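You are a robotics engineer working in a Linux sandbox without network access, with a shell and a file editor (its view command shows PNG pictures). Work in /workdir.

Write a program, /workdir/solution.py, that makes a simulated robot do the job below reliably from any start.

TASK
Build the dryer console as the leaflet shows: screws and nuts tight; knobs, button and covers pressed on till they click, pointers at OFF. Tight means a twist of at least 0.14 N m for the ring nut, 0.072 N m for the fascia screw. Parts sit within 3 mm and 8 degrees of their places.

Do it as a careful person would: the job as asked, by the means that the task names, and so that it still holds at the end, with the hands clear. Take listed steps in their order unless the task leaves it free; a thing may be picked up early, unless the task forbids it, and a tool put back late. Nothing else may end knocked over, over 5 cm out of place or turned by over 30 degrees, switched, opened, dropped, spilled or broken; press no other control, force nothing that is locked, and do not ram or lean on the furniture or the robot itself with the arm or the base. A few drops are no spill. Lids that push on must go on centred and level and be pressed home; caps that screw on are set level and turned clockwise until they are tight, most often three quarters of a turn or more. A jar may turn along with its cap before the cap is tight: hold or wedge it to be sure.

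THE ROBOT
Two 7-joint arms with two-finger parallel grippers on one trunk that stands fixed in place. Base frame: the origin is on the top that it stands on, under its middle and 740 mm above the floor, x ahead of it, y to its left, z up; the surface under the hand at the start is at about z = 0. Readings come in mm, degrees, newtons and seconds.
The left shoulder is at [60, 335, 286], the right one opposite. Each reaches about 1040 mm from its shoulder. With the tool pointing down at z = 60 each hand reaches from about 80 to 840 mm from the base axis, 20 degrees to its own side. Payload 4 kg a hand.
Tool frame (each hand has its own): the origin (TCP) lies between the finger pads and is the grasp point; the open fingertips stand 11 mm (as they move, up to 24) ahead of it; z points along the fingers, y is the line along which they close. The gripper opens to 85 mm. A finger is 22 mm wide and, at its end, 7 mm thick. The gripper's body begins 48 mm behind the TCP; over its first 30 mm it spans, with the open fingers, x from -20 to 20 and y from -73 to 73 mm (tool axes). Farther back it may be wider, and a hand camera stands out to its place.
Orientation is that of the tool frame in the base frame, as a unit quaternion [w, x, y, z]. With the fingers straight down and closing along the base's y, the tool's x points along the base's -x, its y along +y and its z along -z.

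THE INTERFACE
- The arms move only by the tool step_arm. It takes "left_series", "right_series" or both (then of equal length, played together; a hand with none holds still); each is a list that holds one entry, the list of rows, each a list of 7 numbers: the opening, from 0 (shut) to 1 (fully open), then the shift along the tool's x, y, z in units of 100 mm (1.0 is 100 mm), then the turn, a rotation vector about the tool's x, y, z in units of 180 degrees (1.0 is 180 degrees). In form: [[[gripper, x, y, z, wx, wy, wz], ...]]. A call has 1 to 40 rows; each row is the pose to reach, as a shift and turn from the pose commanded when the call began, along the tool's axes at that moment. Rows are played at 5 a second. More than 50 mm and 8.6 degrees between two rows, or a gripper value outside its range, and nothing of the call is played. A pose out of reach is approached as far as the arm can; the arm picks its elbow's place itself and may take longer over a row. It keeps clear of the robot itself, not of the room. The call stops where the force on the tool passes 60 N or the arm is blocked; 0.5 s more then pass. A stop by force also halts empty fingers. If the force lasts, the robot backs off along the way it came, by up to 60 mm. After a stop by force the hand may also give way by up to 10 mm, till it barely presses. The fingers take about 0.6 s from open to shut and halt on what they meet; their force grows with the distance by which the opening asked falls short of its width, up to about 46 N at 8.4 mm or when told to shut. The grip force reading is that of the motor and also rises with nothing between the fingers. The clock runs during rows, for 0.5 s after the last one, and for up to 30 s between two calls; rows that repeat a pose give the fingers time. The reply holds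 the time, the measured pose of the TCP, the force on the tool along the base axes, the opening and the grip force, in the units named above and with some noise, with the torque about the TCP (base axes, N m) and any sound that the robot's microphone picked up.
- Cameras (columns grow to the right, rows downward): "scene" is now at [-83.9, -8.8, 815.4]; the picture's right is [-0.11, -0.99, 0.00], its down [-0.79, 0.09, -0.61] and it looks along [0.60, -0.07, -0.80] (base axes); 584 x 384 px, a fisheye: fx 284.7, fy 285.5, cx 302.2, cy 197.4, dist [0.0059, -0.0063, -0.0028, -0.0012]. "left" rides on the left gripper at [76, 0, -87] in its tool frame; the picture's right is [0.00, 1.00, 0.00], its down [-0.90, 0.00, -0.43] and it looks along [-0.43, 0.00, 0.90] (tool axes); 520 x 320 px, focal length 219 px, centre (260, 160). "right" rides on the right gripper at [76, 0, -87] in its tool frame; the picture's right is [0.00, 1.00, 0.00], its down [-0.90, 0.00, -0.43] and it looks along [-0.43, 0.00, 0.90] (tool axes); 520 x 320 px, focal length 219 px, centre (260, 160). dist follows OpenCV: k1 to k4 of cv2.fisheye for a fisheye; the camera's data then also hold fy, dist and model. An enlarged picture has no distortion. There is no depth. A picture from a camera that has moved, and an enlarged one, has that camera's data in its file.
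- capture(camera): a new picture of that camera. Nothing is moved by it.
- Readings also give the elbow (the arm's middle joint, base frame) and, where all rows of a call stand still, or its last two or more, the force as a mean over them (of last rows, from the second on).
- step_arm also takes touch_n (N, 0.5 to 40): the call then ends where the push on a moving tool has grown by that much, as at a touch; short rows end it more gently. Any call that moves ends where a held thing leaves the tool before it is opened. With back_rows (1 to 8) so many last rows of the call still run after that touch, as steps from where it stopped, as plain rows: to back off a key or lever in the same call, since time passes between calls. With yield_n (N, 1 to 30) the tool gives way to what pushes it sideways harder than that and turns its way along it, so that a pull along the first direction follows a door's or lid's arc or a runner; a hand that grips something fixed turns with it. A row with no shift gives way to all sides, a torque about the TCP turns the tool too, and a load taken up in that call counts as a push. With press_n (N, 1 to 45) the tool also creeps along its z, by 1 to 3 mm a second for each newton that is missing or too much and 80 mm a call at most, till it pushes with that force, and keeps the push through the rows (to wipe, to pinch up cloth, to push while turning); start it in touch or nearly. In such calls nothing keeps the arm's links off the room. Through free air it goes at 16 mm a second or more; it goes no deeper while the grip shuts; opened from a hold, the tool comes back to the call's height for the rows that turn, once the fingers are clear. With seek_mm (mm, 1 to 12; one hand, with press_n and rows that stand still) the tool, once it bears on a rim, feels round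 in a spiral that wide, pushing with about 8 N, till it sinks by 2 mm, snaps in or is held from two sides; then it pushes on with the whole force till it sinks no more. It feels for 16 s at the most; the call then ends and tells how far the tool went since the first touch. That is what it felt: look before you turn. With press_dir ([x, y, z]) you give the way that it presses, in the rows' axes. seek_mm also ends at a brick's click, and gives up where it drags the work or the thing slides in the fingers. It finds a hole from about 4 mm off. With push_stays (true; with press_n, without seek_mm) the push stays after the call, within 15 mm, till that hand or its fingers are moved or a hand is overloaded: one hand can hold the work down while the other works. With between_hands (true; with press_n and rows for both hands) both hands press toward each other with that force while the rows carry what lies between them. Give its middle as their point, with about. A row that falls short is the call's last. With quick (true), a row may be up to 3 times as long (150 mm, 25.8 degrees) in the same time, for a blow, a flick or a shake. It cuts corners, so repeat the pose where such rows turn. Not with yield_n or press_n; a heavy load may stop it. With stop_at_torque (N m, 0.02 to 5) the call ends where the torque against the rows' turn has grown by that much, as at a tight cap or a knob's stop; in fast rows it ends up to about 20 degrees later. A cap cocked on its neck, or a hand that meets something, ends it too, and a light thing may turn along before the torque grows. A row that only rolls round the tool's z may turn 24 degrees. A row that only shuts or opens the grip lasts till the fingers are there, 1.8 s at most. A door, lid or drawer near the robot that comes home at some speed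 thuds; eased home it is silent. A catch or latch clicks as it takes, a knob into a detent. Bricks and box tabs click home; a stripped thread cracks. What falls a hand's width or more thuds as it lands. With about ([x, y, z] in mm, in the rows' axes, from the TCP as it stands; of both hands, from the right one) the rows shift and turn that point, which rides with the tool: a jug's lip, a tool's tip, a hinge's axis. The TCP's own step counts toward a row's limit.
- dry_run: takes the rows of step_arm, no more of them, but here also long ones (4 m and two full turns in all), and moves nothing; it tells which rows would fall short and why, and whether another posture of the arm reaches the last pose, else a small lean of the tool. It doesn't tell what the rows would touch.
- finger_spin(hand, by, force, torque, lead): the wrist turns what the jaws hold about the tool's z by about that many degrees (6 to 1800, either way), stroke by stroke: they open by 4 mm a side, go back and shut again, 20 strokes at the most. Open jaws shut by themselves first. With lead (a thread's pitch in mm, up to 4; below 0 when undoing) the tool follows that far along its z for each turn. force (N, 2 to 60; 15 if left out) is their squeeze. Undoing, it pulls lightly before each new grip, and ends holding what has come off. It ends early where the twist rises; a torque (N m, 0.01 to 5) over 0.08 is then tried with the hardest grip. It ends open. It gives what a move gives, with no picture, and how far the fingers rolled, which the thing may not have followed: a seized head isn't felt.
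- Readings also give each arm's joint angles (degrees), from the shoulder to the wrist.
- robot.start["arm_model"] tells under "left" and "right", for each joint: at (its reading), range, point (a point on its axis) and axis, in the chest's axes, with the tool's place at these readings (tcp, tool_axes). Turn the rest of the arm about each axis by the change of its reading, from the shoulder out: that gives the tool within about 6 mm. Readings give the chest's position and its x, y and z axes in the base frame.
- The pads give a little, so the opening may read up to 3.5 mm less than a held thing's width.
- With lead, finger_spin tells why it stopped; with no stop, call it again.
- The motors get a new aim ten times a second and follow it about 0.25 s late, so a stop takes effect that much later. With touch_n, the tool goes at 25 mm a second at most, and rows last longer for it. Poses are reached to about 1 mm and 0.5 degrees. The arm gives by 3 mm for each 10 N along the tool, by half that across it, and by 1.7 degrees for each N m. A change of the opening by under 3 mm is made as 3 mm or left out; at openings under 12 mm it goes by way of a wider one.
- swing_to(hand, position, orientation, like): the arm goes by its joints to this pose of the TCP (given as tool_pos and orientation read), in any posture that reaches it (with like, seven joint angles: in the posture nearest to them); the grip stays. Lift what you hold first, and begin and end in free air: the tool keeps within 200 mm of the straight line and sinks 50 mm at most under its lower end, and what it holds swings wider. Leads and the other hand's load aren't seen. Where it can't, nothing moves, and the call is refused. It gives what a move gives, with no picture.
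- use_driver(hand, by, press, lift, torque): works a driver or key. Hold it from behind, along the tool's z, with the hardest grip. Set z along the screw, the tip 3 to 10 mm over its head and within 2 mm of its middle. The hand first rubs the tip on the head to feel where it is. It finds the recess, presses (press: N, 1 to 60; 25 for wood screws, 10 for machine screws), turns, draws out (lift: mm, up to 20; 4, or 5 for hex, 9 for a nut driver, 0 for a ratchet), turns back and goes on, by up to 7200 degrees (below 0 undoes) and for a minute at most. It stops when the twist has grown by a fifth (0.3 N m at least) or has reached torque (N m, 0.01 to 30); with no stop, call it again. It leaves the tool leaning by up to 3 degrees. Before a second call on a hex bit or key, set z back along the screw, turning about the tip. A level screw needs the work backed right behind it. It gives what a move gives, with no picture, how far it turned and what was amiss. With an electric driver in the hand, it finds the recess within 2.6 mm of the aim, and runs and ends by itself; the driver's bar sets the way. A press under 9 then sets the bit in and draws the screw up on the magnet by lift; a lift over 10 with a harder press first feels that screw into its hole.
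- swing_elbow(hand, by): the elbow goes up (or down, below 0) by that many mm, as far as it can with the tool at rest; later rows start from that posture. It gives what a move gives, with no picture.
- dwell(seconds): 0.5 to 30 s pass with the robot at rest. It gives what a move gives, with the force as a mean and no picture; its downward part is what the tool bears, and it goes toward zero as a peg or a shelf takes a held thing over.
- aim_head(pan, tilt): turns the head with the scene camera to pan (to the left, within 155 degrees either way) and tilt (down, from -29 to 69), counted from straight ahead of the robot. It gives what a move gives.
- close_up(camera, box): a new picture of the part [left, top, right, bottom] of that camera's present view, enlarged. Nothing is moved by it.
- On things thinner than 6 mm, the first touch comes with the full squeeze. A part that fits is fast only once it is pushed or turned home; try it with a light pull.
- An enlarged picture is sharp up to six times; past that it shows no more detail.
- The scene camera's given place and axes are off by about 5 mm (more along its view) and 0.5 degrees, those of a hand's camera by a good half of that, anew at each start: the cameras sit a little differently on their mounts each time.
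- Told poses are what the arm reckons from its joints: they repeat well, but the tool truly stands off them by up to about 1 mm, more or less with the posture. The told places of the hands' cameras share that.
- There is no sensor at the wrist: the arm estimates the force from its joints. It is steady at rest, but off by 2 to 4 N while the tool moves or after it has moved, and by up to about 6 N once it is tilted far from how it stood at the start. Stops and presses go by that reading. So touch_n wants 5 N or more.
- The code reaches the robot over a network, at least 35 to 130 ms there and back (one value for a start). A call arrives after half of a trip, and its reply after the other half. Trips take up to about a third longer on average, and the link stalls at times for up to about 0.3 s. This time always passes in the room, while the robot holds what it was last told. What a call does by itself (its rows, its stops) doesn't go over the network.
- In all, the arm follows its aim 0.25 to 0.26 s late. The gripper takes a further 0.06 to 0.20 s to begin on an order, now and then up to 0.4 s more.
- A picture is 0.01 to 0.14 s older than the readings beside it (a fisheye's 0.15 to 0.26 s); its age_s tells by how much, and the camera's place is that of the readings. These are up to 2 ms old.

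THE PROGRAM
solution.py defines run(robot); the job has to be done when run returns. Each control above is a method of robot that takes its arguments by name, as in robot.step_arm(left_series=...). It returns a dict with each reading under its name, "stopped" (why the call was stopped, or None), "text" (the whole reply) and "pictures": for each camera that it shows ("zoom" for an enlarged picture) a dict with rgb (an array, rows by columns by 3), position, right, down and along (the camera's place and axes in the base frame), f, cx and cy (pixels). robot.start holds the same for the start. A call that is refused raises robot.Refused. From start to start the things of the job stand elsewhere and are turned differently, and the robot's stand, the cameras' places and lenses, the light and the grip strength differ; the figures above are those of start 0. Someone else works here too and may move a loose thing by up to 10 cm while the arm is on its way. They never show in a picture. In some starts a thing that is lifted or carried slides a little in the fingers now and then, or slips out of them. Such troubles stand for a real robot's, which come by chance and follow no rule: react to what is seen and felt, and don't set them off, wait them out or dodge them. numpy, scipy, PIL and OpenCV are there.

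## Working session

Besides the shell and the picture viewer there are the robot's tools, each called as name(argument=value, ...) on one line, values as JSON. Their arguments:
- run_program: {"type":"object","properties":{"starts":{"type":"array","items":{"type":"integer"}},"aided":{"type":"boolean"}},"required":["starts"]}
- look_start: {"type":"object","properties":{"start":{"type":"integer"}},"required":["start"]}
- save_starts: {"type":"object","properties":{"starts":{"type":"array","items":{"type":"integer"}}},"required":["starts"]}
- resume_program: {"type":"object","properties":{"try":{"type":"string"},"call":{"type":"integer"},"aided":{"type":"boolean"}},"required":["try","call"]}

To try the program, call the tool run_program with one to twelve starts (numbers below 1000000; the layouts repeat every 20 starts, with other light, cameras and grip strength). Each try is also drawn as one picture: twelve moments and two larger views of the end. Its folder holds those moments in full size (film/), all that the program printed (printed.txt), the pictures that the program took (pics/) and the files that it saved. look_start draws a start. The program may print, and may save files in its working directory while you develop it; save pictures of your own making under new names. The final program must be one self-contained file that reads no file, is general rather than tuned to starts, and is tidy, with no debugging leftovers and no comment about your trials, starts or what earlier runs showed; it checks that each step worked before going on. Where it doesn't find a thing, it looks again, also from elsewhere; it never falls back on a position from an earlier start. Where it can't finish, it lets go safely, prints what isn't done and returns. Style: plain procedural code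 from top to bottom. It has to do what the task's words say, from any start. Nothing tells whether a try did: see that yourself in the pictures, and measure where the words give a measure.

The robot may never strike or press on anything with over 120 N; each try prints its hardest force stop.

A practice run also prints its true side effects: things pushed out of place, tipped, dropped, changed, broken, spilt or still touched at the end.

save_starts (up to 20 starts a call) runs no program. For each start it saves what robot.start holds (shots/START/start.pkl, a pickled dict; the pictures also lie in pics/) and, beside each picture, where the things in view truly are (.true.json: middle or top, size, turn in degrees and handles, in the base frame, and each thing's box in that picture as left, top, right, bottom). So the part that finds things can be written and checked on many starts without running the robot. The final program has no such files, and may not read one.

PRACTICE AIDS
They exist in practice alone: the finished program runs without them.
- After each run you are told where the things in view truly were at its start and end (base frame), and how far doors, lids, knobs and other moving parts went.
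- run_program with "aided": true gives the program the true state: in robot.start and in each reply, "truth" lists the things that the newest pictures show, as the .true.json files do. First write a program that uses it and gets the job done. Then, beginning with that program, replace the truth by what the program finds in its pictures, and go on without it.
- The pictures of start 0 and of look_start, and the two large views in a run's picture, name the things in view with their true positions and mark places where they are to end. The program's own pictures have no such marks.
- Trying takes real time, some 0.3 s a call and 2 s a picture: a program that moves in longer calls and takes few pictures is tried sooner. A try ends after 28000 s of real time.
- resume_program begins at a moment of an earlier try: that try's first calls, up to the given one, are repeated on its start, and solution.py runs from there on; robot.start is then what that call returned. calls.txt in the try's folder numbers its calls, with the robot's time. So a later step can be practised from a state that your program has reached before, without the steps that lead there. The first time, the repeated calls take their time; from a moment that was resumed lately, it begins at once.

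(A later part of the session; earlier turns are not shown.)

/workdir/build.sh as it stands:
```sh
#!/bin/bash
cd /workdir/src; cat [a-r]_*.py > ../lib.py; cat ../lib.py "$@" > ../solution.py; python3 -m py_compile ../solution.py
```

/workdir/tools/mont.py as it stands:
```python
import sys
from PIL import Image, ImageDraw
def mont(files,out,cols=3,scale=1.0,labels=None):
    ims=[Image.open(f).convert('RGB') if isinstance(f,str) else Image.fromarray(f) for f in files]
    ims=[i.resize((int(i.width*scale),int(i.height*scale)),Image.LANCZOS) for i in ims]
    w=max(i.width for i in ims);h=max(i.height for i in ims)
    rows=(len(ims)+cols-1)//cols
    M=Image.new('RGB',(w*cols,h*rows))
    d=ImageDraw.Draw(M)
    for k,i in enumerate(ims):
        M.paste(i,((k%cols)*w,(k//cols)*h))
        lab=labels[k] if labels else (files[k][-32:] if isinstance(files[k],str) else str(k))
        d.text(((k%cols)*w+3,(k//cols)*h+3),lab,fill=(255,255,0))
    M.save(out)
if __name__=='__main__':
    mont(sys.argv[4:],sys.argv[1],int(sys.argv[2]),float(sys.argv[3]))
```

```bash
cd /workdir; cat src/g_travel.py src/i_job.py
```

```text
# ---------------------------------------------------------------- getting about and looking round

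LEVELS = (115., 200., 310.)     # heights of the TCP for going from place to place
SWING_LEVEL = 150.              # and for laying the hand over
VIEWPOINTS = (("right", 520, -330), ("right", 590, -540), ("left", 340, 100), ("left", 560, 130), ("left", 380, -20),
              ("right", 600, -150), ("left", 620, 270), ("right", 420, -580), ("left", 380, 240), ("right", 560, -680))


def holding(hand):
    return GRIP[hand] == 0 and opening(hand) > 2.5


def at_least(pose, z):
    return raised(pose, max(0., z - pose[2, 3]))


def room_beside_leaflet(hand, poses, width):
    if "leaflet" not in PLACE:
        return 20.
    points = [carry(hand_pose(t[:3], t[3], t[4:]), hand_points(width)) for t in path_through(hand, poses, 20.)]
    return clearance(np.vstack(points), [(PLACE["leaflet"], SHAPES["leaflet"])])


def arrived(hand, goal):
    return np.linalg.norm(tool(hand)[:3, 3] - goal[:3, 3]) < 5 and angle_between(tool(hand), goal) < 3


def is_near(hand, goal):
    return apart(tool(hand), goal) < 12 and angle_between(tool(hand), goal) < 30


def stand_up(robot, hand, level):
    """Lifts the hand to a level and brings the arm back to its usual posture there."""
    move(robot, hand, at_least(tool(hand), level))
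    swing(robot, hand, at_ease(hand, at_least(tool(hand), level)[:3, 3]))


def travel(robot, hand, goal, grip=None):
    """Goes to a pose in free air, over the work and clear of the leaflet and the other hand."""
    other, side = "right" if hand == "left" else "left", -SIDE[hand]
    across = max(side * carry(goal, [[0, 0, 0], [0, 0, -WRIST_TO_TCP]])[:, 1])
    if side * tool(other)[1, 3] - across < 300:
        travel(robot, other, hand_pose((470, side * np.clip(across + 400, 400, 750), 240), 180))
    for attempt in range(3):
        if attempt == 2 or (lies_over(tool(hand)) and not is_near(hand, goal)):
            stand_up(robot, hand, LEVELS[-1] if attempt == 2 else SWING_LEVEL)
        if lies_over(goal) and not is_near(hand, goal):
            travel(robot, hand, at_ease(hand, at_least(goal, SWING_LEVEL)[:3, 3]), grip)
            swing(robot, hand, at_least(goal, SWING_LEVEL))
        poses, width = [goal], GRIP[hand] if grip is None else grip
        if not is_near(hand, goal):
            routes = ([at_least(tool(hand), level), at_least(goal, level), goal] for level in LEVELS)
            poses = max(routes, key=lambda route: min(room_beside_leaflet(hand, [tool(hand), *route], width), 12))
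        move(robot, hand, *poses, grip=grip)
        if arrived(hand, goal):
            return
    raise Mishap(f"the {hand} hand didn't get there")


def overview(robot, hand, x, y):
    travel(robot, hand, hand_pose((x, y, 310 if x < 540 else 250), 180, (0, -10)), None if holding(hand) else 85)
    return panorama(robot, hand)


def survey(robot, hand, x, y, missing=None, thorough=False):
    """Looks round from high up and notes all that is seen; a thorough look also finds a missing part that has fallen."""
    view = overview(robot, hand, x, y)
    for name in ["housing", TRAYS[hand]] + ["leaflet"] * bool(hand == "left" and x < 400):
        note_fixture(view, name)
    if not holding(hand):
        note_parts(view)
    if missing == "fascia screw":
        note_screws(robot, hand, view, thorough)
    elif thorough:
        note_strays(view, missing)
        note_tumbled(robot, hand, view, missing)


def viewpoint_for(point):
    """A hand and a place within its reach from which a point is well seen."""
    hand = "left" if point[1] > -60 else "right"
    way = np.array([max(point[0] - 40, 340), point[1]]) - SHOULDER[hand][:2]
    return hand, *(SHOULDER[hand][:2] + way * min(1, 620 / np.linalg.norm(way)))


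def find(robot, name):
    """The most promising part of that name; where there is none to speak of, the hands look round for it."""
    while LOST:
        survey(robot, *viewpoint_for(LOST.pop()), missing=name, thorough=True)
    for thorough, viewpoint in product((False, True), VIEWPOINTS):
        if any(part["name"] == name and promise(part) > .4 for part in LOOSE):
            break
        survey(robot, *viewpoint, missing=name, thorough=thorough)
    else:
        FAILED.clear()
    parts = [part for part in LOOSE if part["name"] == name]
    if not parts:
        raise Trouble(f"no {name} is to be seen")
    return max(parts, key=promise)


def look(robot, hand, point, field):
    """An enlarged picture that shows at least so many mm round a point."""
    distance = np.linalg.norm(carry(inverse(tool(hand) @ MOUNT[hand]["true"]), point))
    return snap(robot, hand, point, float(np.clip(.6 * distance / field, 1.2, 6)))


def see_housing(view, point):
    """Measures the housing where it is near a point. Returns whether it was seen."""
    prior = levelled(PLACE["housing"], 0.)
    for sigma in ([1.5, 1.5, .7, .2, .1, .3], [5, 5, .7, .2, .1, 1.5]):
        pose, quality = fit(view, SHAPES["housing"], prior, sigma, upright(point, yaw_of(prior)))
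        if quality > .45:
            set_fixture("housing", pose)
            return True
    return False


def see_part(robot, hand, part, fitter=fit_part):
    """Takes a close look at a part, and at the console if it is on that, and notes how they stand."""
    name, shape = part["name"], SHAPES[part["name"]]
    middle = middle_of(name, part["pose"])
    view = look(robot, hand, middle, min(shape["size"] + 18 + 12 * on_console(middle), 110))
    covers = view["covers"]
    if on_console(middle):
        view["covers"] = covers + [(part["pose"], shape)]
        see_housing(view, middle)
    view["covers"] = covers + things(but=part)
    axes = upright(part["pose"][:3, 3], yaw_of(part["pose"]))
    spin = np.degrees(.8 / shape["size"]) if shape["period"] else .01
    if lying(part) and name == "fascia screw":
        results = [fit_lying_screw(view, middle, level_at(middle), .015)]
    elif tilt_of(part["pose"]) > 7 and name != "fascia":
        results = [fit_leaning(view, name, fit_leaning(view, name, part["pose"])[0]) for _ in range(3)]
    else:
        results = [fitter(view, name, part["pose"], [1.5, 1.5, .3, .3, .3, spin], axes)]
        if results[0][1] < .65:
            pose, quality = fitter(view, name, part["pose"], [4, 4, 3, 3, 3, 3 * spin], axes)
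            results.append((pose, quality - .05 - .02 * abs(pose[2, 3] - axes[2, 3]) * (results[0][1] > .5)))
    if max(map(match_of, results)) < .5 + .1 * lying(part) and not name.startswith("fascia"):
        pose, quality = seek_tumbled(view, name, middle, part)
        results.append((pose, quality - .08))
    part["pose"], quality = max(results, key=match_of)
    part["match"] = max(quality, .6)
    if quality < (.38 if lying(part) and name == "fascia screw" else .45):
        lose(part, middle)
        raise Mishap("it isn't where it was")


def see_as_set(robot, hand, part):
    """Like see_part, for a part that is known to have been set down the right way round."""
    see_part(robot, hand, part, lambda view, name, *rest: fit(view, SHAPES[name], *rest))


def lose(part, point):
    forget(part)
    LOST.append(point)


def see_held(view, name, held):
    """The pose of a held part in the tool frame; it may have slid down or swung between the pads."""
    prior, axes = view["tool"] @ held, view["tool"] @ shift(z=tip_length(HANDLING[name]["width"]) - 5)
    kept, slid = (fit(view, SHAPES[name], prior, [across, .15, down, .3, 2, .3], axes) for across, down in ((1.5, .7), (.1, 4)))
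    pose, quality = slid if slid[0][2, 3] < prior[2, 3] - 2.5 and slid[1] > kept[1] - .01 else kept
    if quality < .42:
        pose, quality = fit(view, SHAPES[name], prior, [4, .15, 4, .3, 8, .3], axes)
    return inverse(view["tool"]) @ pose if quality > .5 else held


def see_both(robot, hand, name, held, point):
    """Measures a held part and the housing under it. Returns the part's pose in the tool frame, and whether the housing was seen."""
    for margin in (30, 75):
        view = look(robot, hand, point, min(SHAPES[name]["size"], 80) + margin)
        held = see_held(view, name, held)
        view["covers"].append((view["tool"] @ held, SHAPES[name]))
        if see_housing(view, point):
            return held, True
    return held, False


def see_pushed_back(robot, hand, name, held):
    """The pose in the tool frame of a part that may have been pushed up between the pads."""
    view = look(robot, hand, middle_of(name, tool(hand) @ held), 25)
    view["covers"].append((PLACE["housing"], SHAPES["housing"]))
    pose, quality = fit(view, SHAPES[name], view["tool"] @ held, [.2, .2, 2.5, 1, 1, .01])
    return inverse(view["tool"]) @ pose if quality > .4 else held


def see_fascia_offset(robot, hand, held, seat):
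    """How far the fascia's hole under a held screw stands beside the housing's thread."""
    axes = upright((PLACE["housing"] @ seat)[:3, 3], yaw_of(PLACE["housing"]))
    view = look(robot, hand, carry(axes, [0, 0, 15]), 45)
    view["covers"].append((view["tool"] @ held, SHAPES["fascia screw"]))
    home = PLACE["housing"] @ shift(z=RIM_Z)
    pose, quality = max((fit(view, SHAPES["fascia"], home, [by, by, .05, .02, .02, .3], axes) for by in (1.5, 4)), key=match_of)
    return (pose @ inverse(home) @ axes - axes)[:2, 3] * (quality > .45)


# ---------------------------------------------------------------- the job

FASTENING = {"fascia screw": tighten, "ring nut": tighten, "start button": press, "control knob": press, "end cover": press}


def prepare(robot):
    """Readies both arms and their cameras, and finds the housing, the trays and the leaflet."""
    note(robot.start)
    update_console()
    for hand, point in (("left", (500, 330, 280)), ("right", (520, -330, 310))):
        GRIP[hand] = 85.
        mount_as_told(robot, hand)
        swing(robot, hand, hand_pose(point, 180, (0, -10)))
        calibrate(robot, hand)
    for x, y in ((340, 100), (330, 220), (320, 0)):
        note_fixture(overview(robot, "left", x, y), "leaflet")
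        if "leaflet" in PLACE:
            break
    else:
        raise Trouble("the leaflet's stand isn't in its place and may be in the arms' way")
    for count, (hand, x, y) in enumerate(VIEWPOINTS, 1):
        survey(robot, hand, x, y, missing="fascia screw" if hand == "left" else None)
        if count >= 4 and "housing" in PLACE:
            return
    raise Trouble("the housing isn't to be seen")


def back_off(robot):
    """Takes both hands up from the work."""
    for hand in HANDS:
        if tool(hand)[2, 3] < LEVELS[0]:
            move(robot, hand, raised(tool(hand), LEVELS[0] - tool(hand)[2, 3]))


def install(robot, name, seat):
    """Fits one part, and goes at it again where an attempt goes wrong. Returns how many attempts did."""
    FAILED.clear()
    mishaps = 0
    for _ in range(16):
        part = None
        try:
            part = find(robot, name)
            if not is_on(part, seat):
                bring(robot, part, seat, mishaps)
            if is_on(part, seat):
                if name in FASTENING:
                    FASTENING[name](robot, part, seat)
                forget(part)
                FITTED.append((name, seat))
                update_console()
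                return mishaps
        except (Mishap, robot.Refused) as mishap:
            print(f"{name}: {mishap}; trying again")
            FAILED.extend([(name, part["pose"])] if part else [])
            mishaps += 1
            back_off(robot)
    raise Trouble(f"the {name} can't be fitted")


def check_seats(robot):
    """Looks over the parts that so far only stand in their seats, and puts back any that has been knocked out."""
    for _ in range(len(FITTED)):
        name, seat = FITTED.pop(0)
        update_console()
        part = dict(name=name, pose=PLACE["housing"] @ seat, match=.6)
        LOOSE.append(part)
        try:
            see_as_set(robot, hand_over(robot, part, 65, 50), part)
        except Mishap as mishap:
            print(f"{name}: {mishap}")
        install(robot, name, seat)


def run(robot):
    try:
        prepare(robot)
        for name, seat in STEPS:
            if install(robot, name, seat) and WANTED["fascia"]:
                check_seats(robot)
        print("The console is built.")
    except (Trouble, Mishap, robot.Refused) as trouble:
        print(f"Stopped: {trouble}. Not fitted: {', '.join(f'{count} {name}' for name, count in WANTED.items() if count)}.")
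    back_off(robot)
```

```bash
cd /workdir; cat src/h_handle.py
```

```text
# ---------------------------------------------------------------- choosing a grip

HOVER = 45.                     # how far the hand stands back to look at what it is about to take
STAGE_X = (138, 70, 25, 108)    # places on the fascia where a part can be left to be taken anew


def lying(part):
    return tilt_of(part["pose"]) > 45


def manners(part):
    """The manners in which a part can be handled, the best first."""
    name, how, tilt = part["name"], HANDLING[part["name"]], tilt_of(part["pose"])
    if not lying(part):
        return [how | dict(lean=lean, goals=["seat"] + ["fascia"] * (level_at(part["pose"][:3, 3]) < FASCIA_Z)) for lean in LEANS]
    if name == "fascia screw":
        return SCREW_ON_ITS_SIDE
    up, boxy, result = bearing(part["pose"][2]), SHAPES[name]["period"] > 0, []
    spins = (90 * round(up / 90) if boxy else up) + np.arange(0, 360 if tilt > 150 else 1, 90)
    for depth, (lean, by), spin in product((5, -6 if boxy else 2), RIGHTINGS, spins):
        before, after = (resting(name, turn(y=-angle) @ turn(z=-spin)) for angle in (tilt, max(0, tilt - by)))
        result.append(how | dict(width=GIRTHS.get(name, [how["width"]] * 2)[round(spin / 90) % 2], base=inverse(before), rest=after,
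                                  tips=middle_of(name, before)[2] - depth, yaws=[180 * (lean > 0)], lean=lean, goals=["tray"]))
    return result


def lowest(pose, width):
    """The height of the fingertips' lowest point."""
    points = hand_points(width)
    return carry(pose, points[points[:, 2] > 0])[:, 2].min()


def grips(how, aside):
    """The poses that a part can have in the tool frame, with the fingertips above the floor that it stands on."""
    grasp = shift(z=how["tips"] + 5) @ DOWN @ turn(y=how["lean"]) @ shift(aside, 0, 5 - tip_length(how["width"]))
    lift = max(0., .7 - lowest(grasp, how["width"]))
    return [inverse(how["base"] @ turn(z=yaw) @ raised(grasp, lift)) for yaw in how["yaws"] if lift < 2.3]


def squared(part, target, held):
    """The target, turned as far as the part allows so that the fingers close along the console."""
    if part["name"] in KEYED or lying(part):
        return target
    return target @ turn(z=90 - yaw_of(inverse(held) @ DOWN))


def free_spots(part):
    """The places on each tray that have the most room round them."""
    obstacles = [thing for thing in things(but=part) if thing[1] is not SHAPES["switch tray"]]
    rings = [ring(r, 14, step=12.)[:, :3] for r in (0.1, 30, 60)]
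    spots = [carry(PLACE[tray], list(product((-40, 0, 40), range(-105, 106, 35), [TRAY_Z]))) for tray in TRAYS.values() if tray in PLACE]
    return [spot for group in spots for spot in sorted(group, key=lambda spot: sum(clearance(spot + points, obstacles) for points in rings))[-3:]]


def choices(part, how, seat):
    """Where a part can go next, in the housing's frame and the best first, with the heights of mouth and stop there."""
    if "tray" in how["goals"]:
        return [([inverse(PLACE["housing"]) @ upright(spot, yaw) @ how["rest"] for spot in free_spots(part) for yaw in range(0, 360, 30)], 0., 0.)]
    seats = [[seat]]
    if lying(part):
        seats = [[shift(x, 0, seat[2, 3]) @ turn(z=bearing([x, 0]) + yaw) for yaw in range(-50, 51, 10)]
                 for x in sorted({seat[0, 3], SCREW_X})]
    stages = [shift(x, 0, FASCIA_Z) @ inverse(how["base"]) for x in STAGE_X if not WANTED["fascia"]]
    return [(group, how["mouth"], how["stop"]) for group in seats if "seat" in how["goals"]] \
        + [([stage], 0., 0.) for stage in stages if "fascia" in how["goals"] and apart(PLACE["housing"] @ stage, part["pose"]) > 20]


def room_at(pose, width, floor, obstacles):
    """The hand's clearance at a pose; the floor that its fingertips work on doesn't count."""
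    points = carry(pose, hand_points(width))
    near = np.linalg.norm(points[:, :2] - pose[:2, 3], axis=1) < 70
    points[near, 2] = np.maximum(points[near, 2], floor + 5)
    return clearance(points, obstacles + [(np.eye(4), TABLE)])


def rate(part, way, strict):
    """The cost of a way to take a part and set it down; not a number if it can't be done so."""
    hand, width = way["hand"], way["width"]
    pick, on_housing = part["pose"] @ inverse(way["held"]), raised(way["target"] @ inverse(way["held"]), way["stop"])
    place = PLACE["housing"] @ on_housing
    if strict and not lying(part) and max(awkwardness(hand, pick), awkwardness(hand, place)) > 130:
        return np.nan
    if any(pose[2, 0] < -.75 or tilt_of(pose @ DOWN) > 80 for pose in (pick, place)):
        return np.nan
    if "tray" in way["goals"]:
        if lowest(place, width) < TRAY_Z + .5:
            return np.nan
    elif lowest(on_housing, width) < FASCIA_Z * (not WANTED["fascia"]) or (lies_over(place) and on_housing[0, 3] * SIDE[hand] < 0):
        return np.nan
    poses = [pick, place, at_least(place, SWING_LEVEL)] + [at_least(pick, SWING_LEVEL)] * bool(lies_over(pick))
    spare = min(slack(hand, pose) - 8 * lies_over(pose) for pose in poses)
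    if spare < 0:
        return np.nan
    floor = 0. if WANTED["fascia"] else level_at(place[:3, 3])
    room = room_at(place, width + 8, floor, things(but=part)) + 2 * (not lies_over(place))
    if room < (2.5 if strict else .5):
        return np.nan
    stretch = sum(np.linalg.norm(pose[:2, 3] - SHOULDER[hand][:2]) for pose in (pick, place))
    return awkwardness(hand, pick) + (-8 * min(spare, 20) if lies_over(place) else awkwardness(hand, place) / 2) \
        + stretch / 2 - 15 * (min(way["room"], 9) + min(room, 9)) - 60 * is_near(hand, pick @ shift(z=-HOVER))


def plan(part, seat, whim):
    """The best way to take a part toward its seat, if there is any. whim varies the choice from try to try."""
    floor, obstacles = level_at(part["pose"][:3, 3]), things(but=part)
    for how in manners(part):
        groups = [[how | dict(held=held, span=span, room=room_at(part["pose"] @ inverse(held), span, floor, obstacles))
                   for held in grips(how, aside)] for span, aside in product((how["width"] + 12, how["width"] + 6), how["asides"])]
        if not any(grip["room"] > .5 for group in groups for grip in group):
            continue
        for strict, (targets, mouth, stop), group in product((True, False), choices(part, how, seat), groups):
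            ways = [dict(grip, hand=hand, target=squared(part, target, grip["held"]), mouth=mouth, stop=stop)
                    for hand, grip, target in product(HANDS, group, targets) if grip["room"] > (2.5 if strict else .5)]
            costs = np.array([rate(part, way, strict) for way in ways])
            if not np.isnan(costs).all():
                return ways[np.nanargmin(costs + np.random.default_rng(whim).normal(0, 60 * (whim > 0), len(ways)))]
    return None


# ---------------------------------------------------------------- taking and setting down

def approach(robot, part, seat, whim):
    """Brings a hand over a part and looks at it from there. Returns the way to take it."""
    for looks in range(4):
        way = plan(part, seat, whim)
        if way is None and lying(part):
            drag_clear(robot, part)
            continue
        if way is None:
            break
        hover = part["pose"] @ inverse(way["held"]) @ shift(z=-HOVER)
        if looks and is_near(way["hand"], hover):
            return way
        travel(robot, way["hand"], hover, way["span"])
        see_part(robot, way["hand"], part)
        if tilt_of(part["pose"]) < 2.5:
            part["pose"] = settled(part["name"], part["pose"])
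    lose(part, part["pose"][:3, 3])
    raise Mishap("no grip on it is free")


def top_of(part):
    points = carry(part["pose"], SHAPES[part["name"]]["edges"][:, :3])
    return shift(*points[points[:, 2] > points[:, 2].max() - 1.5].mean(0))


def drag_clear(robot, part):
    """Draws a part that lies hemmed in toward the open, with the shut fingertips on its top."""
    obstacles, points = things(but=part), carry(raised(part["pose"], 3), SHAPES[part["name"]]["edges"][:, :3])
    strokes = [shift(*step) for step in ring(25, 0, step=13.)[:, :3]]
    stroke = max(strokes, key=lambda stroke: sum(clearance(points + share * stroke[:3, 3], obstacles) for share in (.2, .5, 1)))

    def ease(choice):
        hand, pose = choice[0], top_of(part) @ choice[1]
        return min(min(slack(hand, at), room_at(at, 0, 0., obstacles), 4) for at in (pose, stroke @ pose)) - awkwardness(hand, pose) / 300

    touches = [turn(z=yaw) @ DOWN @ shift(z=-tip_length(0)) for yaw in ALL_ROUND]
    hand, touch = max(product(HANDS, touches), key=ease)
    if ease((hand, touch)) < -2:
        return
    travel(robot, hand, raised(top_of(part) @ touch, HOVER), 15)
    see_part(robot, hand, part)
    move(robot, hand, raised(top_of(part) @ touch, 12), grip=0, rest=2)
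    feel_down(robot, hand, top_of(part) @ touch, 6.)
    move(robot, hand, raised(tool(hand), -2.5), raised(stroke @ tool(hand), -2.5), step=4.)
    move(robot, hand, raised(tool(hand), 6), step=3.)
    move(robot, hand, raised(tool(hand), HOVER), grip=20)
    part["pose"] = stroke @ part["pose"]
    see_part(robot, hand, part)


def feel_down(robot, hand, goal, beyond=0.):
    """Goes gently down to a pose or somewhat beyond. Returns how far above that pose the hand ends."""
    move(robot, hand, raised(goal, -beyond), touch_n=7)
    return tool(hand)[2, 3] - goal[2, 3]


def take(robot, part, way):
    """Grips a part. Returns its pose in the tool frame."""
    hand, name, grasp = way["hand"], part["name"], part["pose"] @ inverse(way["held"])
    move(robot, hand, grasp @ shift(z=-min(SHAPES[name]["face"] - way["tips"] + 6, 20) - 15 * lies_over(grasp)), grip=way["span"])
    if feel_down(robot, hand, grasp, 3.5 * (way["tips"] < 2 and name != "fascia")) > 3:
        raise Mishap("the fingers came down on something")
    least, most = (way["width"] - 2, way["width"] + 2) if way["mouth"] else (2.5, way["width"] + 5)
    if not least < set_grip(robot, hand, 0) < most:
        set_grip(robot, hand, way["span"], 2)
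        raise Mishap("the fingers didn't close on it")
    held = way["held"].copy()
    held[[0, 2], 3] = (inverse(tool(hand)) @ part["pose"])[[0, 2], 3]
    return held


def line_up(robot, hand, name, held, target, heights):
    """Brings a held part down over its target, looking at both on the way. Returns its pose in the tool frame."""
    for attempt in range(3):
        travel(robot, hand, raised(PLACE["housing"] @ target @ inverse(held), heights[0]))
        for height in heights:
            if height < heights[0] and feel_down(robot, hand, raised(PLACE["housing"] @ target @ inverse(held), height)) > 2.5:
                break
            point = carry(PLACE["housing"] @ target, [0, 0, height + 5])
            held, seen = see_both(robot, hand, name, held, point)
            if not seen and (name != "fascia" or height == heights[-1]):
                break
        else:
            return held
        survey(robot, hand, *viewpoint_for(point)[1:] if attempt else (tool(hand)[0, 3] - 40, tool(hand)[1, 3]))
    raise Mishap("it can't be lined up")


def wiggle(robot, hand):
    """Rubs a held part round on what it has caught on."""
    turns = np.radians(np.arange(0, 1080, 60))
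    play(robot, hand, [shift(2 * np.cos(a), 2 * np.sin(a), 1.) @ turn(z=.5 * np.sin(2.4 * a)) for a in turns] + [np.eye(4)])


def lower(robot, hand, name, held, goal, depth):
    """Lowers a held part to its goal, which lies that deep in its mouth; where it catches, it is tried a little to each side."""
    tries = [(0, 0, 0)] + [(r * np.cos(a), r * np.sin(a), r * np.sin(2.4 * a) * min(1, 60 / SHAPES[name]["size"]))
                           for r in (1.2, 2.2) for a in np.radians([0, 180, 90, 270, 45, 225, 135, 315])]
    gaps = [depth]
    for x, y, yaw in tries:
        aim = shift(x, y) @ shift(*goal[:3, 3]) @ turn(z=yaw) @ shift(*-goal[:3, 3]) @ goal @ inverse(held)
        move(robot, hand, raised(aim, gaps[-1] + 2.5))
        gap = feel_down(robot, hand, aim, 3.)
        if name == "fascia" and 1.5 < gap < 7:
            wiggle(robot, hand)
            gap = feel_down(robot, hand, aim, 3.)
        if name == "fascia screw" and 0 < depth and gap < 3:
            feel_down(robot, hand, aim, 2.)
            held = see_pushed_back(robot, hand, name, held)
            gap = (tool(hand) @ held)[2, 3] - goal[2, 3]
        gaps.append(gap)
        goes_no_deeper = sum(other < depth - 3 for other in gaps) >= (8 if name == "fascia" else 4) and gap < min(gaps) + .7
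        if gap < 2.2 or not depth or goes_no_deeper:
            return
        move(robot, hand, raised(tool(hand), 2.5))
    raise Mishap("it doesn't go into its place")


def ease_off(robot, hand):
    """Takes the hand's push off what it has set down."""
    push = READINGS[hand + "_force"][2]
    if push > 4:
        play(robot, hand, [inverse(tool(hand)) @ raised(tool(hand), .2 * push)])


def stand_screw(robot, hand, held, target):
    """Stands a held screw in the fascia's hole, and draws that hole over the thread with it."""
    mouth, stop = HANDLING["fascia screw"]["mouth"], HANDLING["fascia screw"]["stop"]
    offset = see_fascia_offset(robot, hand, held, target)
    lower(robot, hand, "fascia screw", held, shift(*offset, stop) @ PLACE["housing"] @ target, mouth - stop)
    if np.linalg.norm(offset) > 1.2:
        ease_off(robot, hand)
        over_thread = shift(*-offset) @ tool(hand)
        move(robot, hand, raised(tool(hand), 1.), raised(over_thread, 1.), step=1.)
        feel_down(robot, hand, over_thread, 1.5)


def release(robot, hand):
    ease_off(robot, hand)
    set_grip(robot, hand, opening(hand) + 8, 3)
    move(robot, hand, raised(tool(hand), 6), raised(tool(hand), HOVER))


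def put_back(robot, hand, part, held):
    """Sets a held part down where it was taken, or else where the hand is."""
    try:
        if not holding(hand):
            raise Mishap("it has been dropped")
        move(robot, hand, at_least(tool(hand), SWING_LEVEL))
        travel(robot, hand, at_least(part["pose"] @ inverse(held), SWING_LEVEL))
    except (Mishap, robot.Refused):
        lose(part, tool(hand)[:3, 3])
    if holding(hand):
        feel_down(robot, hand, tool(hand), tool(hand)[2, 3])
        release(robot, hand)


def bring(robot, part, seat, whim):
    """Takes a part and sets it on its seat, or on a place from which it can go there next."""
    name, way = part["name"], approach(robot, part, seat, whim)
    hand, target, mouth, stop = way["hand"], way["target"], way["mouth"], way["stop"]
    held = take(robot, part, way)
    try:
        if "tray" in way["goals"]:
            travel(robot, hand, raised(PLACE["housing"] @ target @ inverse(held), 25))
            feel_down(robot, hand, tool(hand), 35.)
            release(robot, hand)
            return lose(part, (PLACE["housing"] @ target)[:3, 3])
        held = line_up(robot, hand, name, held, target, (mouth + 24, max(mouth, 2) + 4))
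        if name == "fascia screw" and mouth:
            stand_screw(robot, hand, held, target)
        else:
            lower(robot, hand, name, held, raised(PLACE["housing"] @ target, stop), mouth - stop)
    except (Mishap, robot.Refused):
        put_back(robot, hand, part, held)
        raise
    release(robot, hand)
    part["pose"] = raised(PLACE["housing"] @ target, stop)
    see_as_set(robot, hand, part)


def is_on(part, seat):
    """Whether a part stands on its seat, as far down as it goes by itself."""
    name, offset = part["name"], inverse(PLACE["housing"] @ seat) @ part["pose"]
    true_turn = abs(wrap(yaw_of(offset), 360 if name in KEYED else SHAPES[name]["period"] or 1)) < 7
    return np.linalg.norm(offset[:2, 3]) < 2.5 and offset[2, 3] < HANDLING[name]["stop"] + 3 and tilt_of(offset) < 7 and true_turn


# ---------------------------------------------------------------- making parts fast

def hand_over(robot, part, height, width):
    """Brings the nearest hand that reaches a part over it, with its wrist in the middle of its range. Returns that hand."""
    point = carry(part["pose"], [0, 0, height + tip_length(width)])
    hands = [hand for hand in HANDS if slack(hand, at_ease(hand, point)) > 0]
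    if not hands:
        raise Trouble(f"the {part['name']} is out of reach")
    hand = min(hands, key=lambda hand: apart(tool(hand), part["pose"]))
    travel(robot, hand, at_ease(hand, point), width)
    return hand


def run_down(robot, hand, width):
    """Spins a loose screw or nut down its thread with a light grip."""
    angles = [*range(-24, -121, -24), *range(-120, 121, 24), *range(120, -1, -24)]
    grips = [width + 10] * 5 + [width - 2.5] * 11 + [width + 10] * 6
    for _ in range(8):
        play(robot, hand, [turn(z=angle) for angle in angles], grips)


def tighten(robot, part, seat):
    """Turns a screw or nut with the fingertips until the twist says that it is tight and it is seen to be down."""
    name, width = part["name"], HANDLING[part["name"]]["width"]
    torque, pitch = {"fascia screw": (.1, .8), "ring nut": (.2, 1.)}[name]
    tight = False
    for _ in range(8):
        hand = hand_over(robot, part, 45, width + 10)
        see_part(robot, hand, part)
        if not is_on(part, seat):
            raise Mishap("it has left its seat")
        loose = (inverse(PLACE["housing"] @ seat) @ part["pose"])[2, 3] > 2.5
        if tight and not loose:
            return
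        grasp = hand_pose([*part["pose"][:2, 3], FASCIA_Z + tip_length(width)], hand_terms(hand, tool(hand))[3])
        move(robot, hand, raised(grasp, 14))
        if feel_down(robot, hand, grasp, 4.) > 3:
            raise Mishap("the fingers came down on something")
        move(robot, hand, raised(tool(hand), 1.))
        if loose:
            run_down(robot, hand, width)
        for _ in range(5):
            reply = note(robot.finger_spin(hand=hand, by=720, force=15, torque=torque, lead=pitch))
            GRIP[hand] = opening(hand)
            if reply["stopped"]:
                break
        tight = "twist" in (reply["stopped"] or "")
        part["pose"] = PLACE["housing"] @ seat
    raise Mishap("it doesn't get tight")


def press(robot, part, seat):
    """Pushes a part on with the shut fingertips until it clicks."""
    top = {"control knob": 26., "start button": 13., "end cover": 22.}[part["name"]]
    hand = hand_over(robot, part, top + 25, 0)
    home = hand_pose(carry(PLACE["housing"] @ seat, [0, 0, top + tip_length(0)]), yaw_of(PLACE["housing"]) + 90)
    move(robot, hand, raised(home, 10))
    touch = feel_down(robot, hand, home, 3.)
    clicked = False
    for depth in np.arange(2, 24, 2):
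        reply = move(robot, hand, raised(home, touch - depth), rest=1)
        clicked = "snap" in str(reply.get("heard"))
        if clicked or reply["stopped"] or READINGS[hand + "_force"][2] > 48:
            break
    move(robot, hand, raised(home, 8), step=4.)
    down = clicked or feel_down(robot, hand, home, 3.) < 1.2
    move(robot, hand, raised(home, 35), grip=50)
    part["pose"] = PLACE["housing"] @ seat
    see_part(robot, hand, part)
    if not (down and is_on(part, seat)):
        raise Mishap("it hasn't clicked on")
```

```bash
cd /workdir; cat src/z_dev.py src/t_drop.py src/t_a.py; ls /tmp/*.py /tmp/*.sh /tmp/*.pkl; cat /tmp/b4.py /tmp/b4.sh /tmp/b5.py /tmp/b5.sh
```

```text
# ================================================================ development only
import pickle as _pickle, time as _time, sys as _sys, traceback as _tb
np.set_printoptions(precision=2, suppress=True, linewidth=170)
_LOG = open("log.txt", "a")
_R = [None]
def say(*a):
    print(*a, file=_LOG, flush=True)
class Logged:
    def __init__(self, robot):
        self._r, self.start, self.Refused, self.n, self.t0, self.t = robot, robot.start, robot.Refused, 0, _time.time(), 0
        _R[0] = self
    def __getattr__(self, name):
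        def call(**k):
            self.n += 1
            try:
                r = getattr(self._r, name)(**k)
            except self.Refused as e:
                say(self.n, name, "REFUSED", e); raise
            h = k.get("hand") or k.get("camera") or ("left" if "left_series" in k else "right")
            opt = {a: b for a, b in k.items() if not a.endswith("_series") and a not in ("hand", "position", "orientation", "like", "camera")}
            f = _sys._getframe(1); who = []
            while f and len(who) < 2:
                if f.f_code.co_name not in ("play", "move", "call", "set_grip", "<lambda>", "snap", "look", "_w"): who.append(f.f_code.co_name)
                f = f.f_back
            if h + "_tool_pos" in r:
                _pickle.dump((self.n, name, h, k, {a: b for a, b in r.items() if a not in ("pictures", "truth")}), open("moves.pkl", "ab"))
                self.t = r['time']
                extra = [f"{a}:{b}" for a, b in r.items() if not a.startswith(("left_", "right_", "chest", "head pan")) and "joints allow" not in a and a not in ("text", "time", "stopped", "truth", "pictures") and not a.startswith("stopped")]
                say(self.n, f"t={r['time']} rt={_time.time() - self.t0:.0f}", "<".join(who), name, h[0], len(k[h + "_series"][0]) if h + "_series" in k else "", opt or "", r[h + "_tool_pos"], "F", r[h + "_force"], "w", r[h + "_grip_width"], r[h + "_finger_force"], "j", [round(j) for j in r[h + "_joint angles"]], ("STOP " + r["stopped"][:150]) if r["stopped"] else "", *extra)
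            return r
        return call
def keep(name, thing):
    def strip(t):
        if isinstance(t, dict): return {k: strip(v) for k, v in t.items() if k not in ("image", "fields", "drawn", "is_new")}
        if isinstance(t, (list, tuple)): return type(t)(strip(v) for v in t)
        return t
    _pickle.dump(strip(thing), open(name + ".pkl", "wb"))
_NAMES = {id(s): n for n, s in SHAPES.items()}
_fit0, _count = fit, [0]
def fit(view, shape, prior, sigma, axes=None):
    pose, q = _fit0(view, shape, prior, sigma, axes)
    who = _sys._getframe(1).f_code.co_name
    if view["rgb"].shape[1] < 600 and who != "fit_lying_screw":
        _tag(view)
        name = _NAMES.get(id(shape), "?")
        a = prior if axes is None else axes
        say("   fit", view["tag"], name, f"q={q:.2f}", as_vector(pose).round(1), "d", as_vector(inverse(a) @ pose @ inverse(prior) @ a).round(1), "W" * (max(sigma[:3]) > 3))
        colour = (0, 255, 255) if max(sigma[:3]) > 3 else (255, 0, 0)
        for p in visible_edges(view, shape, pose)[1]:
            cv2.circle(view["drawn"], tuple(int(x) for x in ((p - .5) * 16).round()), 8, colour, -1, cv2.LINE_AA, 4)
        cv2.imwrite(view["tag"] + ".jpg", view["drawn"][..., ::-1])
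        view["fits"].append((name, prior, sigma, axes, pose, q, list(view["covers"]), shape if name == "housing" else None))
        keep(view["tag"], view)
    return pose, q
def _tag(view):
    if "tag" not in view:
        _count[0] += 1; view["tag"] = f"v{_count[0]:03d}"; view["drawn"] = view["rgb"].copy(); view["fits"] = []
        cv2.putText(view["drawn"], str(_count[0]), (4, 22), 0, .8, (255, 255, 0), 2)
_fls0 = fit_lying_screw
def fit_lying_screw(view, point, level, doubt):
    pose, q = _fls0(view, point, level, doubt); _tag(view)
    say("   speck", view["tag"], point.round(0), f"q={q:.2f}", as_vector(pose).round(1))
    for p in visible_edges(view, SHAPES["fascia screw"], pose)[1]:
        cv2.circle(view["drawn"], tuple(int(x) for x in ((p - .5) * 16).round()), 8, (255, 0, 0), -1, cv2.LINE_AA, 4)
    cv2.imwrite(view["tag"] + ".jpg", view["drawn"][..., ::-1]); view["point"] = point; view["level"] = level; keep(view["tag"], view)
    return pose, q
_pan0, _pans = panorama, [0]
def panorama(robot, hand):
    v = _pan0(robot, hand); _pans[0] += 1
    keep(f"p{_pans[0]:02d}", v); cv2.imwrite(f"p{_pans[0]:02d}.jpg", v["rgb"][..., ::-1]); return v
_survey0 = survey
def survey(robot, hand, x, y, **k):
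    _survey0(robot, hand, x, y, **k)
    say(f"   SURVEY p{_pans[0]:02d}", {k[:7]: as_vector(p)[[0, 1, 5]].round(0).tolist() for k, p in PLACE.items()}, [(p["name"][:9], *p["pose"][:2, 3].round().astype(int).tolist(), round(p["match"], 2)) for p in LOOSE])
_plan0 = plan
def plan(part, seat, whim):
    t = _time.process_time(); w = _plan0(part, seat, whim)
    if w is None: return say("   plan NONE")
    say("   plan", w["hand"], "w", w["span"], "lean", w["lean"], "hand", hand_terms(w["hand"], part["pose"] @ inverse(w["held"])).round(0), "target", as_vector(w["target"]).round(0), f"{_time.process_time() - t:.1f}s"); return w
_back0 = back_off
def back_off(robot):
    e = _sys.exc_info()[1]
    if e: say("!! MISHAP", e)
    _back0(robot)
_install0 = install
def _state():
    return dict(MOUNT=MOUNT, PLACE=PLACE, LOOSE=LOOSE, WANTED=WANTED, GRIP=GRIP, LOST=LOST, READINGS=READINGS, call=_R[0].n)
def install(robot, name, seat):
    k = [i for i, s in enumerate(STEPS) if s[1] is seat][0]
    if not __import__("os").path.exists(f"s{k:02d}.pkl"): keep(f"s{k:02d}", _state())
    say(f"== step {k} {name} call {_R[0].n} t={_R[0].t}")
    return _install0(robot, name, seat)
def resume(robot, path, k, last=99, before=None, check=False):
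    import glob
    robot = Logged(robot)
    s = _pickle.load(open(glob.glob(f"/workdir/runs/{path}*/s{k:02d}.pkl")[0], "rb"))
    MOUNT.update(s["MOUNT"]); PLACE.update(s["PLACE"]); LOOSE[:] = s["LOOSE"]; GRIP.update(s["GRIP"]); READINGS.update(s["READINGS"]); robot.n = s["call"]
    FITTED[:] = STEPS[:k]; update_console()
    if "left_tool_pos" in robot.start: READINGS.update({a: b for a, b in robot.start.items() if a.startswith(HANDS)})
    try:
        if before: before(robot)
        for name, seat in STEPS[k:last]:
            if (install(robot, name, seat) or check) and WANTED["fascia"]: check_seats(robot); check = False
    except Exception: say(_tb.format_exc()); print(_tb.format_exc()[-300:])
    back_off(robot)
_run0 = run
def run(robot):
    try: _run0(Logged(robot))
    except Exception: say(_tb.format_exc()); raise
_ft0 = fit_tumbled
def fit_tumbled(view, name, point, levels):
    global fit
    f, fit = fit, _fit0
    try: pose, q = _ft0(view, name, point, levels)
    finally: fit = f
    _tag(view); sh = SHAPES[name]
    say("   tumbled", view["tag"], name, point.round(0), f"q={q:.2f}", middle_of(name, pose).round(0), f"tilt {tilt_of(pose):.0f} col {colour_share(view, sh | dict(dabs=sh['dabs'] * [.8, .8, .7]), pose):.2f}")
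    for p in visible_edges(view, sh, pose)[1]:
        cv2.circle(view["drawn"], tuple(int(x) for x in ((p - .5) * 16).round()), 12, (255, 0, 0), -1, cv2.LINE_AA, 4)
    cv2.putText(view["drawn"], f"{name} {q:.2f}", (70, 22), 0, .7, (255, 255, 0), 2)
    cv2.imwrite(view["tag"] + ".jpg", view["drawn"][..., ::-1]); view.update(point=point, levels=levels, name=name, result=(pose, q)); keep(view["tag"], view)
    return pose, q
def drop(robot, hand, goal, rng, lo=.15, hi=1.):
    path = path_through(hand, [tool(hand), at_least(tool(hand), 115), at_least(goal, 115), goal])[:40]
    path = [t for t in path if abs(t[3] - path[0][3]) < 140]
    k = int(rng.uniform(lo, hi) * len(path))
    back = inverse(tool(hand)); path = (path + path[-1:] * 2)[:k + 3]
    try: play(robot, hand, [back @ hand_pose(t[:3], t[3], t[4:]) for t in path], [0.] * k + [min(85., opening(hand) + 4)] * 3)
    except Mishap: pass
    say("DROPPED at", tool(hand)[:3, 3].round(), k)
def run(robot):
    robot = Logged(robot); prepare(robot)
    rng = np.random.default_rng(int(PLACE["housing"][0, 3] * 10)); out = []
    for name, seat in STEPS[:6] + STEPS[9:10] + STEPS[12:] + STEPS[6:7]:
        parts = [p for p in LOOSE if p["name"] == name and p["match"] > .55 and "done" not in p]
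        if not parts: continue
        part = parts[0]
        try:
            way = approach(robot, part, seat, 0); hand = way["hand"]; held = take(robot, part, way)
            drop(robot, hand, raised(PLACE["housing"] @ way["target"] @ inverse(held), way["mouth"] + 24), rng, .2, 1. if name in SEAT_X or name == "fascia" else .55)
            point = tool(hand)[:3, 3]; forget(part); back_off(robot)
            h, x, y = viewpoint_for(point); view = overview(robot, h, x, y)
            truth = robot.capture(camera=h).get("truth")
            shape = SHAPES[name]; others = [(p, o) for p, o in things() if o is not SHAPES["housing"]]
            closes = []
            for b in blobs(view | dict(covers=view["covers"] + others), shape, 6) if name != "fascia" else []:
                closes.append((b, snap(robot, h, b, 150 / max(shape["size"], 30))))
            out.append(dict(name=name, point=point, view=view, truth=truth, closes=closes, PLACE=dict(PLACE), LOOSE=[dict(p) for p in LOOSE]))
            keep("drops", out)
        except (Mishap, robot.Refused) as e:
            LOST.clear(); back_off(robot)
/tmp/a.py
/tmp/a1.py
/tmp/a2.py
/tmp/b1.py
/tmp/b2.py
/tmp/b3.py
/tmp/b4.py
/tmp/b4.sh
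/tmp/b5.py
/tmp/b5.sh
/tmp/d1.py
/tmp/d2.py
/tmp/d3.py
/tmp/d4.py
/tmp/drops.pkl
/tmp/e1.py
/tmp/e2.py
/tmp/e3.py
/tmp/e4.py
/tmp/e5.py
/tmp/ft.py
/tmp/mm.py
/tmp/s2.py
/tmp/sc.py
/tmp/screws.pkl
/tmp/sdv.py
/tmp/sel.py
/tmp/sf.pkl
/tmp/sfp.pkl
/tmp/st.py
/tmp/t1.py
/tmp/t2.py
/tmp/t3.py
/tmp/t4.py
/tmp/t5.py
/tmp/t6.py
/tmp/t7.py
/tmp/t8.py
/tmp/v3.py
/tmp/v4.py
/tmp/v5.py
/tmp/var.py
/tmp/var2.py
import sys,time; sys.path.insert(0,'/workdir/tools')
from sv import *
import lib
np.set_printoptions(precision=0,suppress=True,linewidth=170)
D=pickle.load(open('/tmp/drops.pkl','rb'))
exec(open('/tmp/ft.py').read())
MID={'buzzer':13,'time display':16.5,'start switch':21.5,'ring nut':4,'control knob':13,'start button':6.5,'end cover':11}
rng=np.random.default_rng(0); ims=[]; good=0; n=0
for i,d in enumerate(D):
    if d['name']=='fascia' or i%2!=int(sys.argv[1]): continue
    PLACE.clear(); PLACE.update(d['PLACE']); LOOSE[:]=d['LOOSE']; name=d['name']; shape=SHAPES[name]; update_console()
    c=np.array(d['t']['centre']); vs=[v for _,v in d['closes'] if in_sight(v,c[None],60)[0]]
    if not vs: continue
    v=revive(dict(vs[0])); eye=v['camera'][:3,3]
    point=on_plane(v,project(v,[c]),0)[0]+np.r_[rng.normal(0,5,2),0]
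    level=level_at(point + (eye - point) * RIM_Z / eye[2])
    v['covers']=v['covers']+things()
    t=time.time(); pose,q=seek_tumbled(v,name,point)
    e=carry(pose,[0,0,MID.get(name,28)])-c; dt=tilt_of(pose)-d['t'].get('tilt',0)
    if name=='ring nut': dt=min(dt,180-tilt_of(pose)-d['t'].get('tilt',0),key=abs)
    ok=np.linalg.norm(e[:2])<7 and abs(e[2])<8 and abs(dt)<9; good+=ok; n+=1
    col=colour_share(v,shape|dict(dabs=shape['dabs']*[.8,.8,.7]),pose)
    print(f"{i}:{q:.2f}/{evidence(v,shape,pose,.5)[0]/shape['size']:.1f}" if ok else f"\nBAD {i} {name} q={q:.2f} col {col:.1f} e={e} tilt {tilt_of(pose):.0f}/{d['t'].get('tilt',0)} {time.time()-t:.0f}s\n",end=' ',flush=True)
    if not ok or q<.5:
        im=crop(v,draw(v,[(shape,pose,(255,0,0))]),c,90,1,250); cv2.putText(im,str(i),(2,14),0,.5,(255,255,0),2); cv2.imwrite(f'/tmp/bad{i:02d}.png',im[...,::-1])
print('\n',good,n)
cd /workdir; rm -f /tmp/bad*.png; export OMP_NUM_THREADS=1 OPENBLAS_NUM_THREADS=1; (python3 /tmp/b4.py 0 > /tmp/o0 2>&1 & python3 /tmp/b4.py 1 > /tmp/o1 2>&1; wait); cat /tmp/o0 /tmp/o1 | grep -v '^ *$'; python3 tools/mont.py view/a.png 6 1 /tmp/bad*.png
import sys,time; sys.path.insert(0,'/workdir/tools')
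from sv import *
import lib
np.set_printoptions(precision=0,suppress=True,linewidth=170)
D=pickle.load(open('/tmp/drops.pkl','rb'))
exec(open('/tmp/ft.py').read())
MID={'buzzer':13,'time display':16.5,'start switch':21.5,'ring nut':4,'control knob':13,'start button':6.5,'end cover':11}
rng=np.random.default_rng(0); ims=[]; good=0; n=0
for i,d in enumerate(D):
    if d['name']=='fascia' or i%2!=int(sys.argv[1]): continue
    PLACE.clear(); PLACE.update(d['PLACE']); LOOSE[:]=d['LOOSE']; name=d['name']; shape=SHAPES[name]; update_console()
    tr=d['truth']; tr=tr if isinstance(tr,list) else tr['things']
    for b,v in d['closes'][:4]:
        if any(t['name'].endswith(name) and np.linalg.norm(np.array(t['centre'][:2])-b[:2])<70 for t in tr): continue
        v=revive(dict(v)); eye=v['camera'][:3,3]; v['covers']=v['covers']+things(); level=level_at(b + (eye - b) * RIM_Z / eye[2])
        pose,q=seek_tumbled(v,name,b)
        col=colour_share(v,shape|dict(dabs=shape['dabs']*[.8,.8,.7]),pose); n+=1
        if q>.47 and col>.4:
            print(f"{i} {name[:6]} q{q:.2f} c{col:.1f} e{evidence(v,shape,pose,.5)[0]/shape['size']:.1f};",end=' ',flush=True)
            im=crop(v,draw(v,[(shape,pose,(255,0,0))]),middle_of(name,pose),90,1,180); cv2.putText(im,f'{q:.2f}',(2,174),0,.5,(255,255,0),2); cv2.imwrite(f'/tmp/bad{i:02d}_{n}.png',im[...,::-1])
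print('\n',n)
cd /workdir; rm -f /tmp/bad*.png; export OMP_NUM_THREADS=1 OPENBLAS_NUM_THREADS=1; (python3 /tmp/b5.py 0 > /tmp/o0 2>&1 & python3 /tmp/b5.py 1 > /tmp/o1 2>&1; wait); cat /tmp/o0 /tmp/o1 | grep -v '^ *$'; python3 tools/mont.py view/a.png 8 1 /tmp/bad*.png
```

```bash
cd /workdir; cat /tmp/ft.py | head; sed -i 's/evidence(v,shape,pose,.5)/evidence(v,shape,pose,.5,np.zeros((1,2)))/' /tmp/b4.py /tmp/b5.py; ./build.sh; time bash /tmp/b4.sh
```

```text
0:0.72/1.3 2:0.44/1.3 
BAD 4 time display q=0.34 col 0.9 e=[ 0. -6. 13.] tilt 82/180 6s
 8:0.58/1.2 
BAD 10 end cover q=0.58 col 1.0 e=[ 1. -9.  3.] tilt 66/127 5s
 12:0.62/1.5 14:0.35/1.0 22:0.53/1.9 26:0.67/1.0 28:0.66/2.4 30:0.85/2.2 32:0.85/3.7 34:0.60/0.8 36:0.53/1.2 38:0.66/1.1 42:0.87/2.5 44:0.93/2.9 46:0.82/1.3 48:0.60/1.1 52:0.77/2.3 54:0.61/1.9 58:0.70/1.3 66:0.79/2.6 
 21 23
1:0.69/1.5 3:0.58/1.2 
BAD 5 start switch q=0.53 col 1.0 e=[ 4. 10.  8.] tilt 150/126 6s
 7:0.61/2.0 9:0.55/1.5 
BAD 13 heat switch q=0.77 col 1.0 e=[4. 0. 8.] tilt 0/0 9s
BAD 15 buzzer q=0.62 col 1.0 e=[1. 1. 5.] tilt 101/90 2s
 17:0.80/1.5 
BAD 19 start button q=0.84 col 1.0 e=[-0.  1.  0.] tilt 10/0 2s
 23:0.74/1.0 25:0.62/1.4 27:0.56/0.9 31:0.78/3.3 33:0.68/1.6 37:0.76/1.7 45:0.83/2.8 49:0.78/2.3 51:0.89/2.2 53:0.78/2.3 
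BAD 55 end cover q=0.38 col 1.0 e=[-9. 22.  8.] tilt 71/0 5s
 57:0.68/1.5 59:0.59/1.3 
BAD 61 time display q=0.83 col 0.8 e=[-4. -0. -5.] tilt 179/90 5s
 63:0.75/1.8 65:0.80/2.7 
 19 25
real	1m49.050s
user	3m16.974s
sys	0m2.900s
```

```bash
cd /workdir; time bash /tmp/b5.sh
```

```text
34 end co q0.72 c1.0 e1.1; 34 end co q0.71 c1.0 e1.0; 
 86
23 end co q0.73 c1.0 e1.1; 29 time d q0.53 c0.8 e0.9; 
 76
real	8m46.564s
user	15m37.991s
sys	0m5.331s
```

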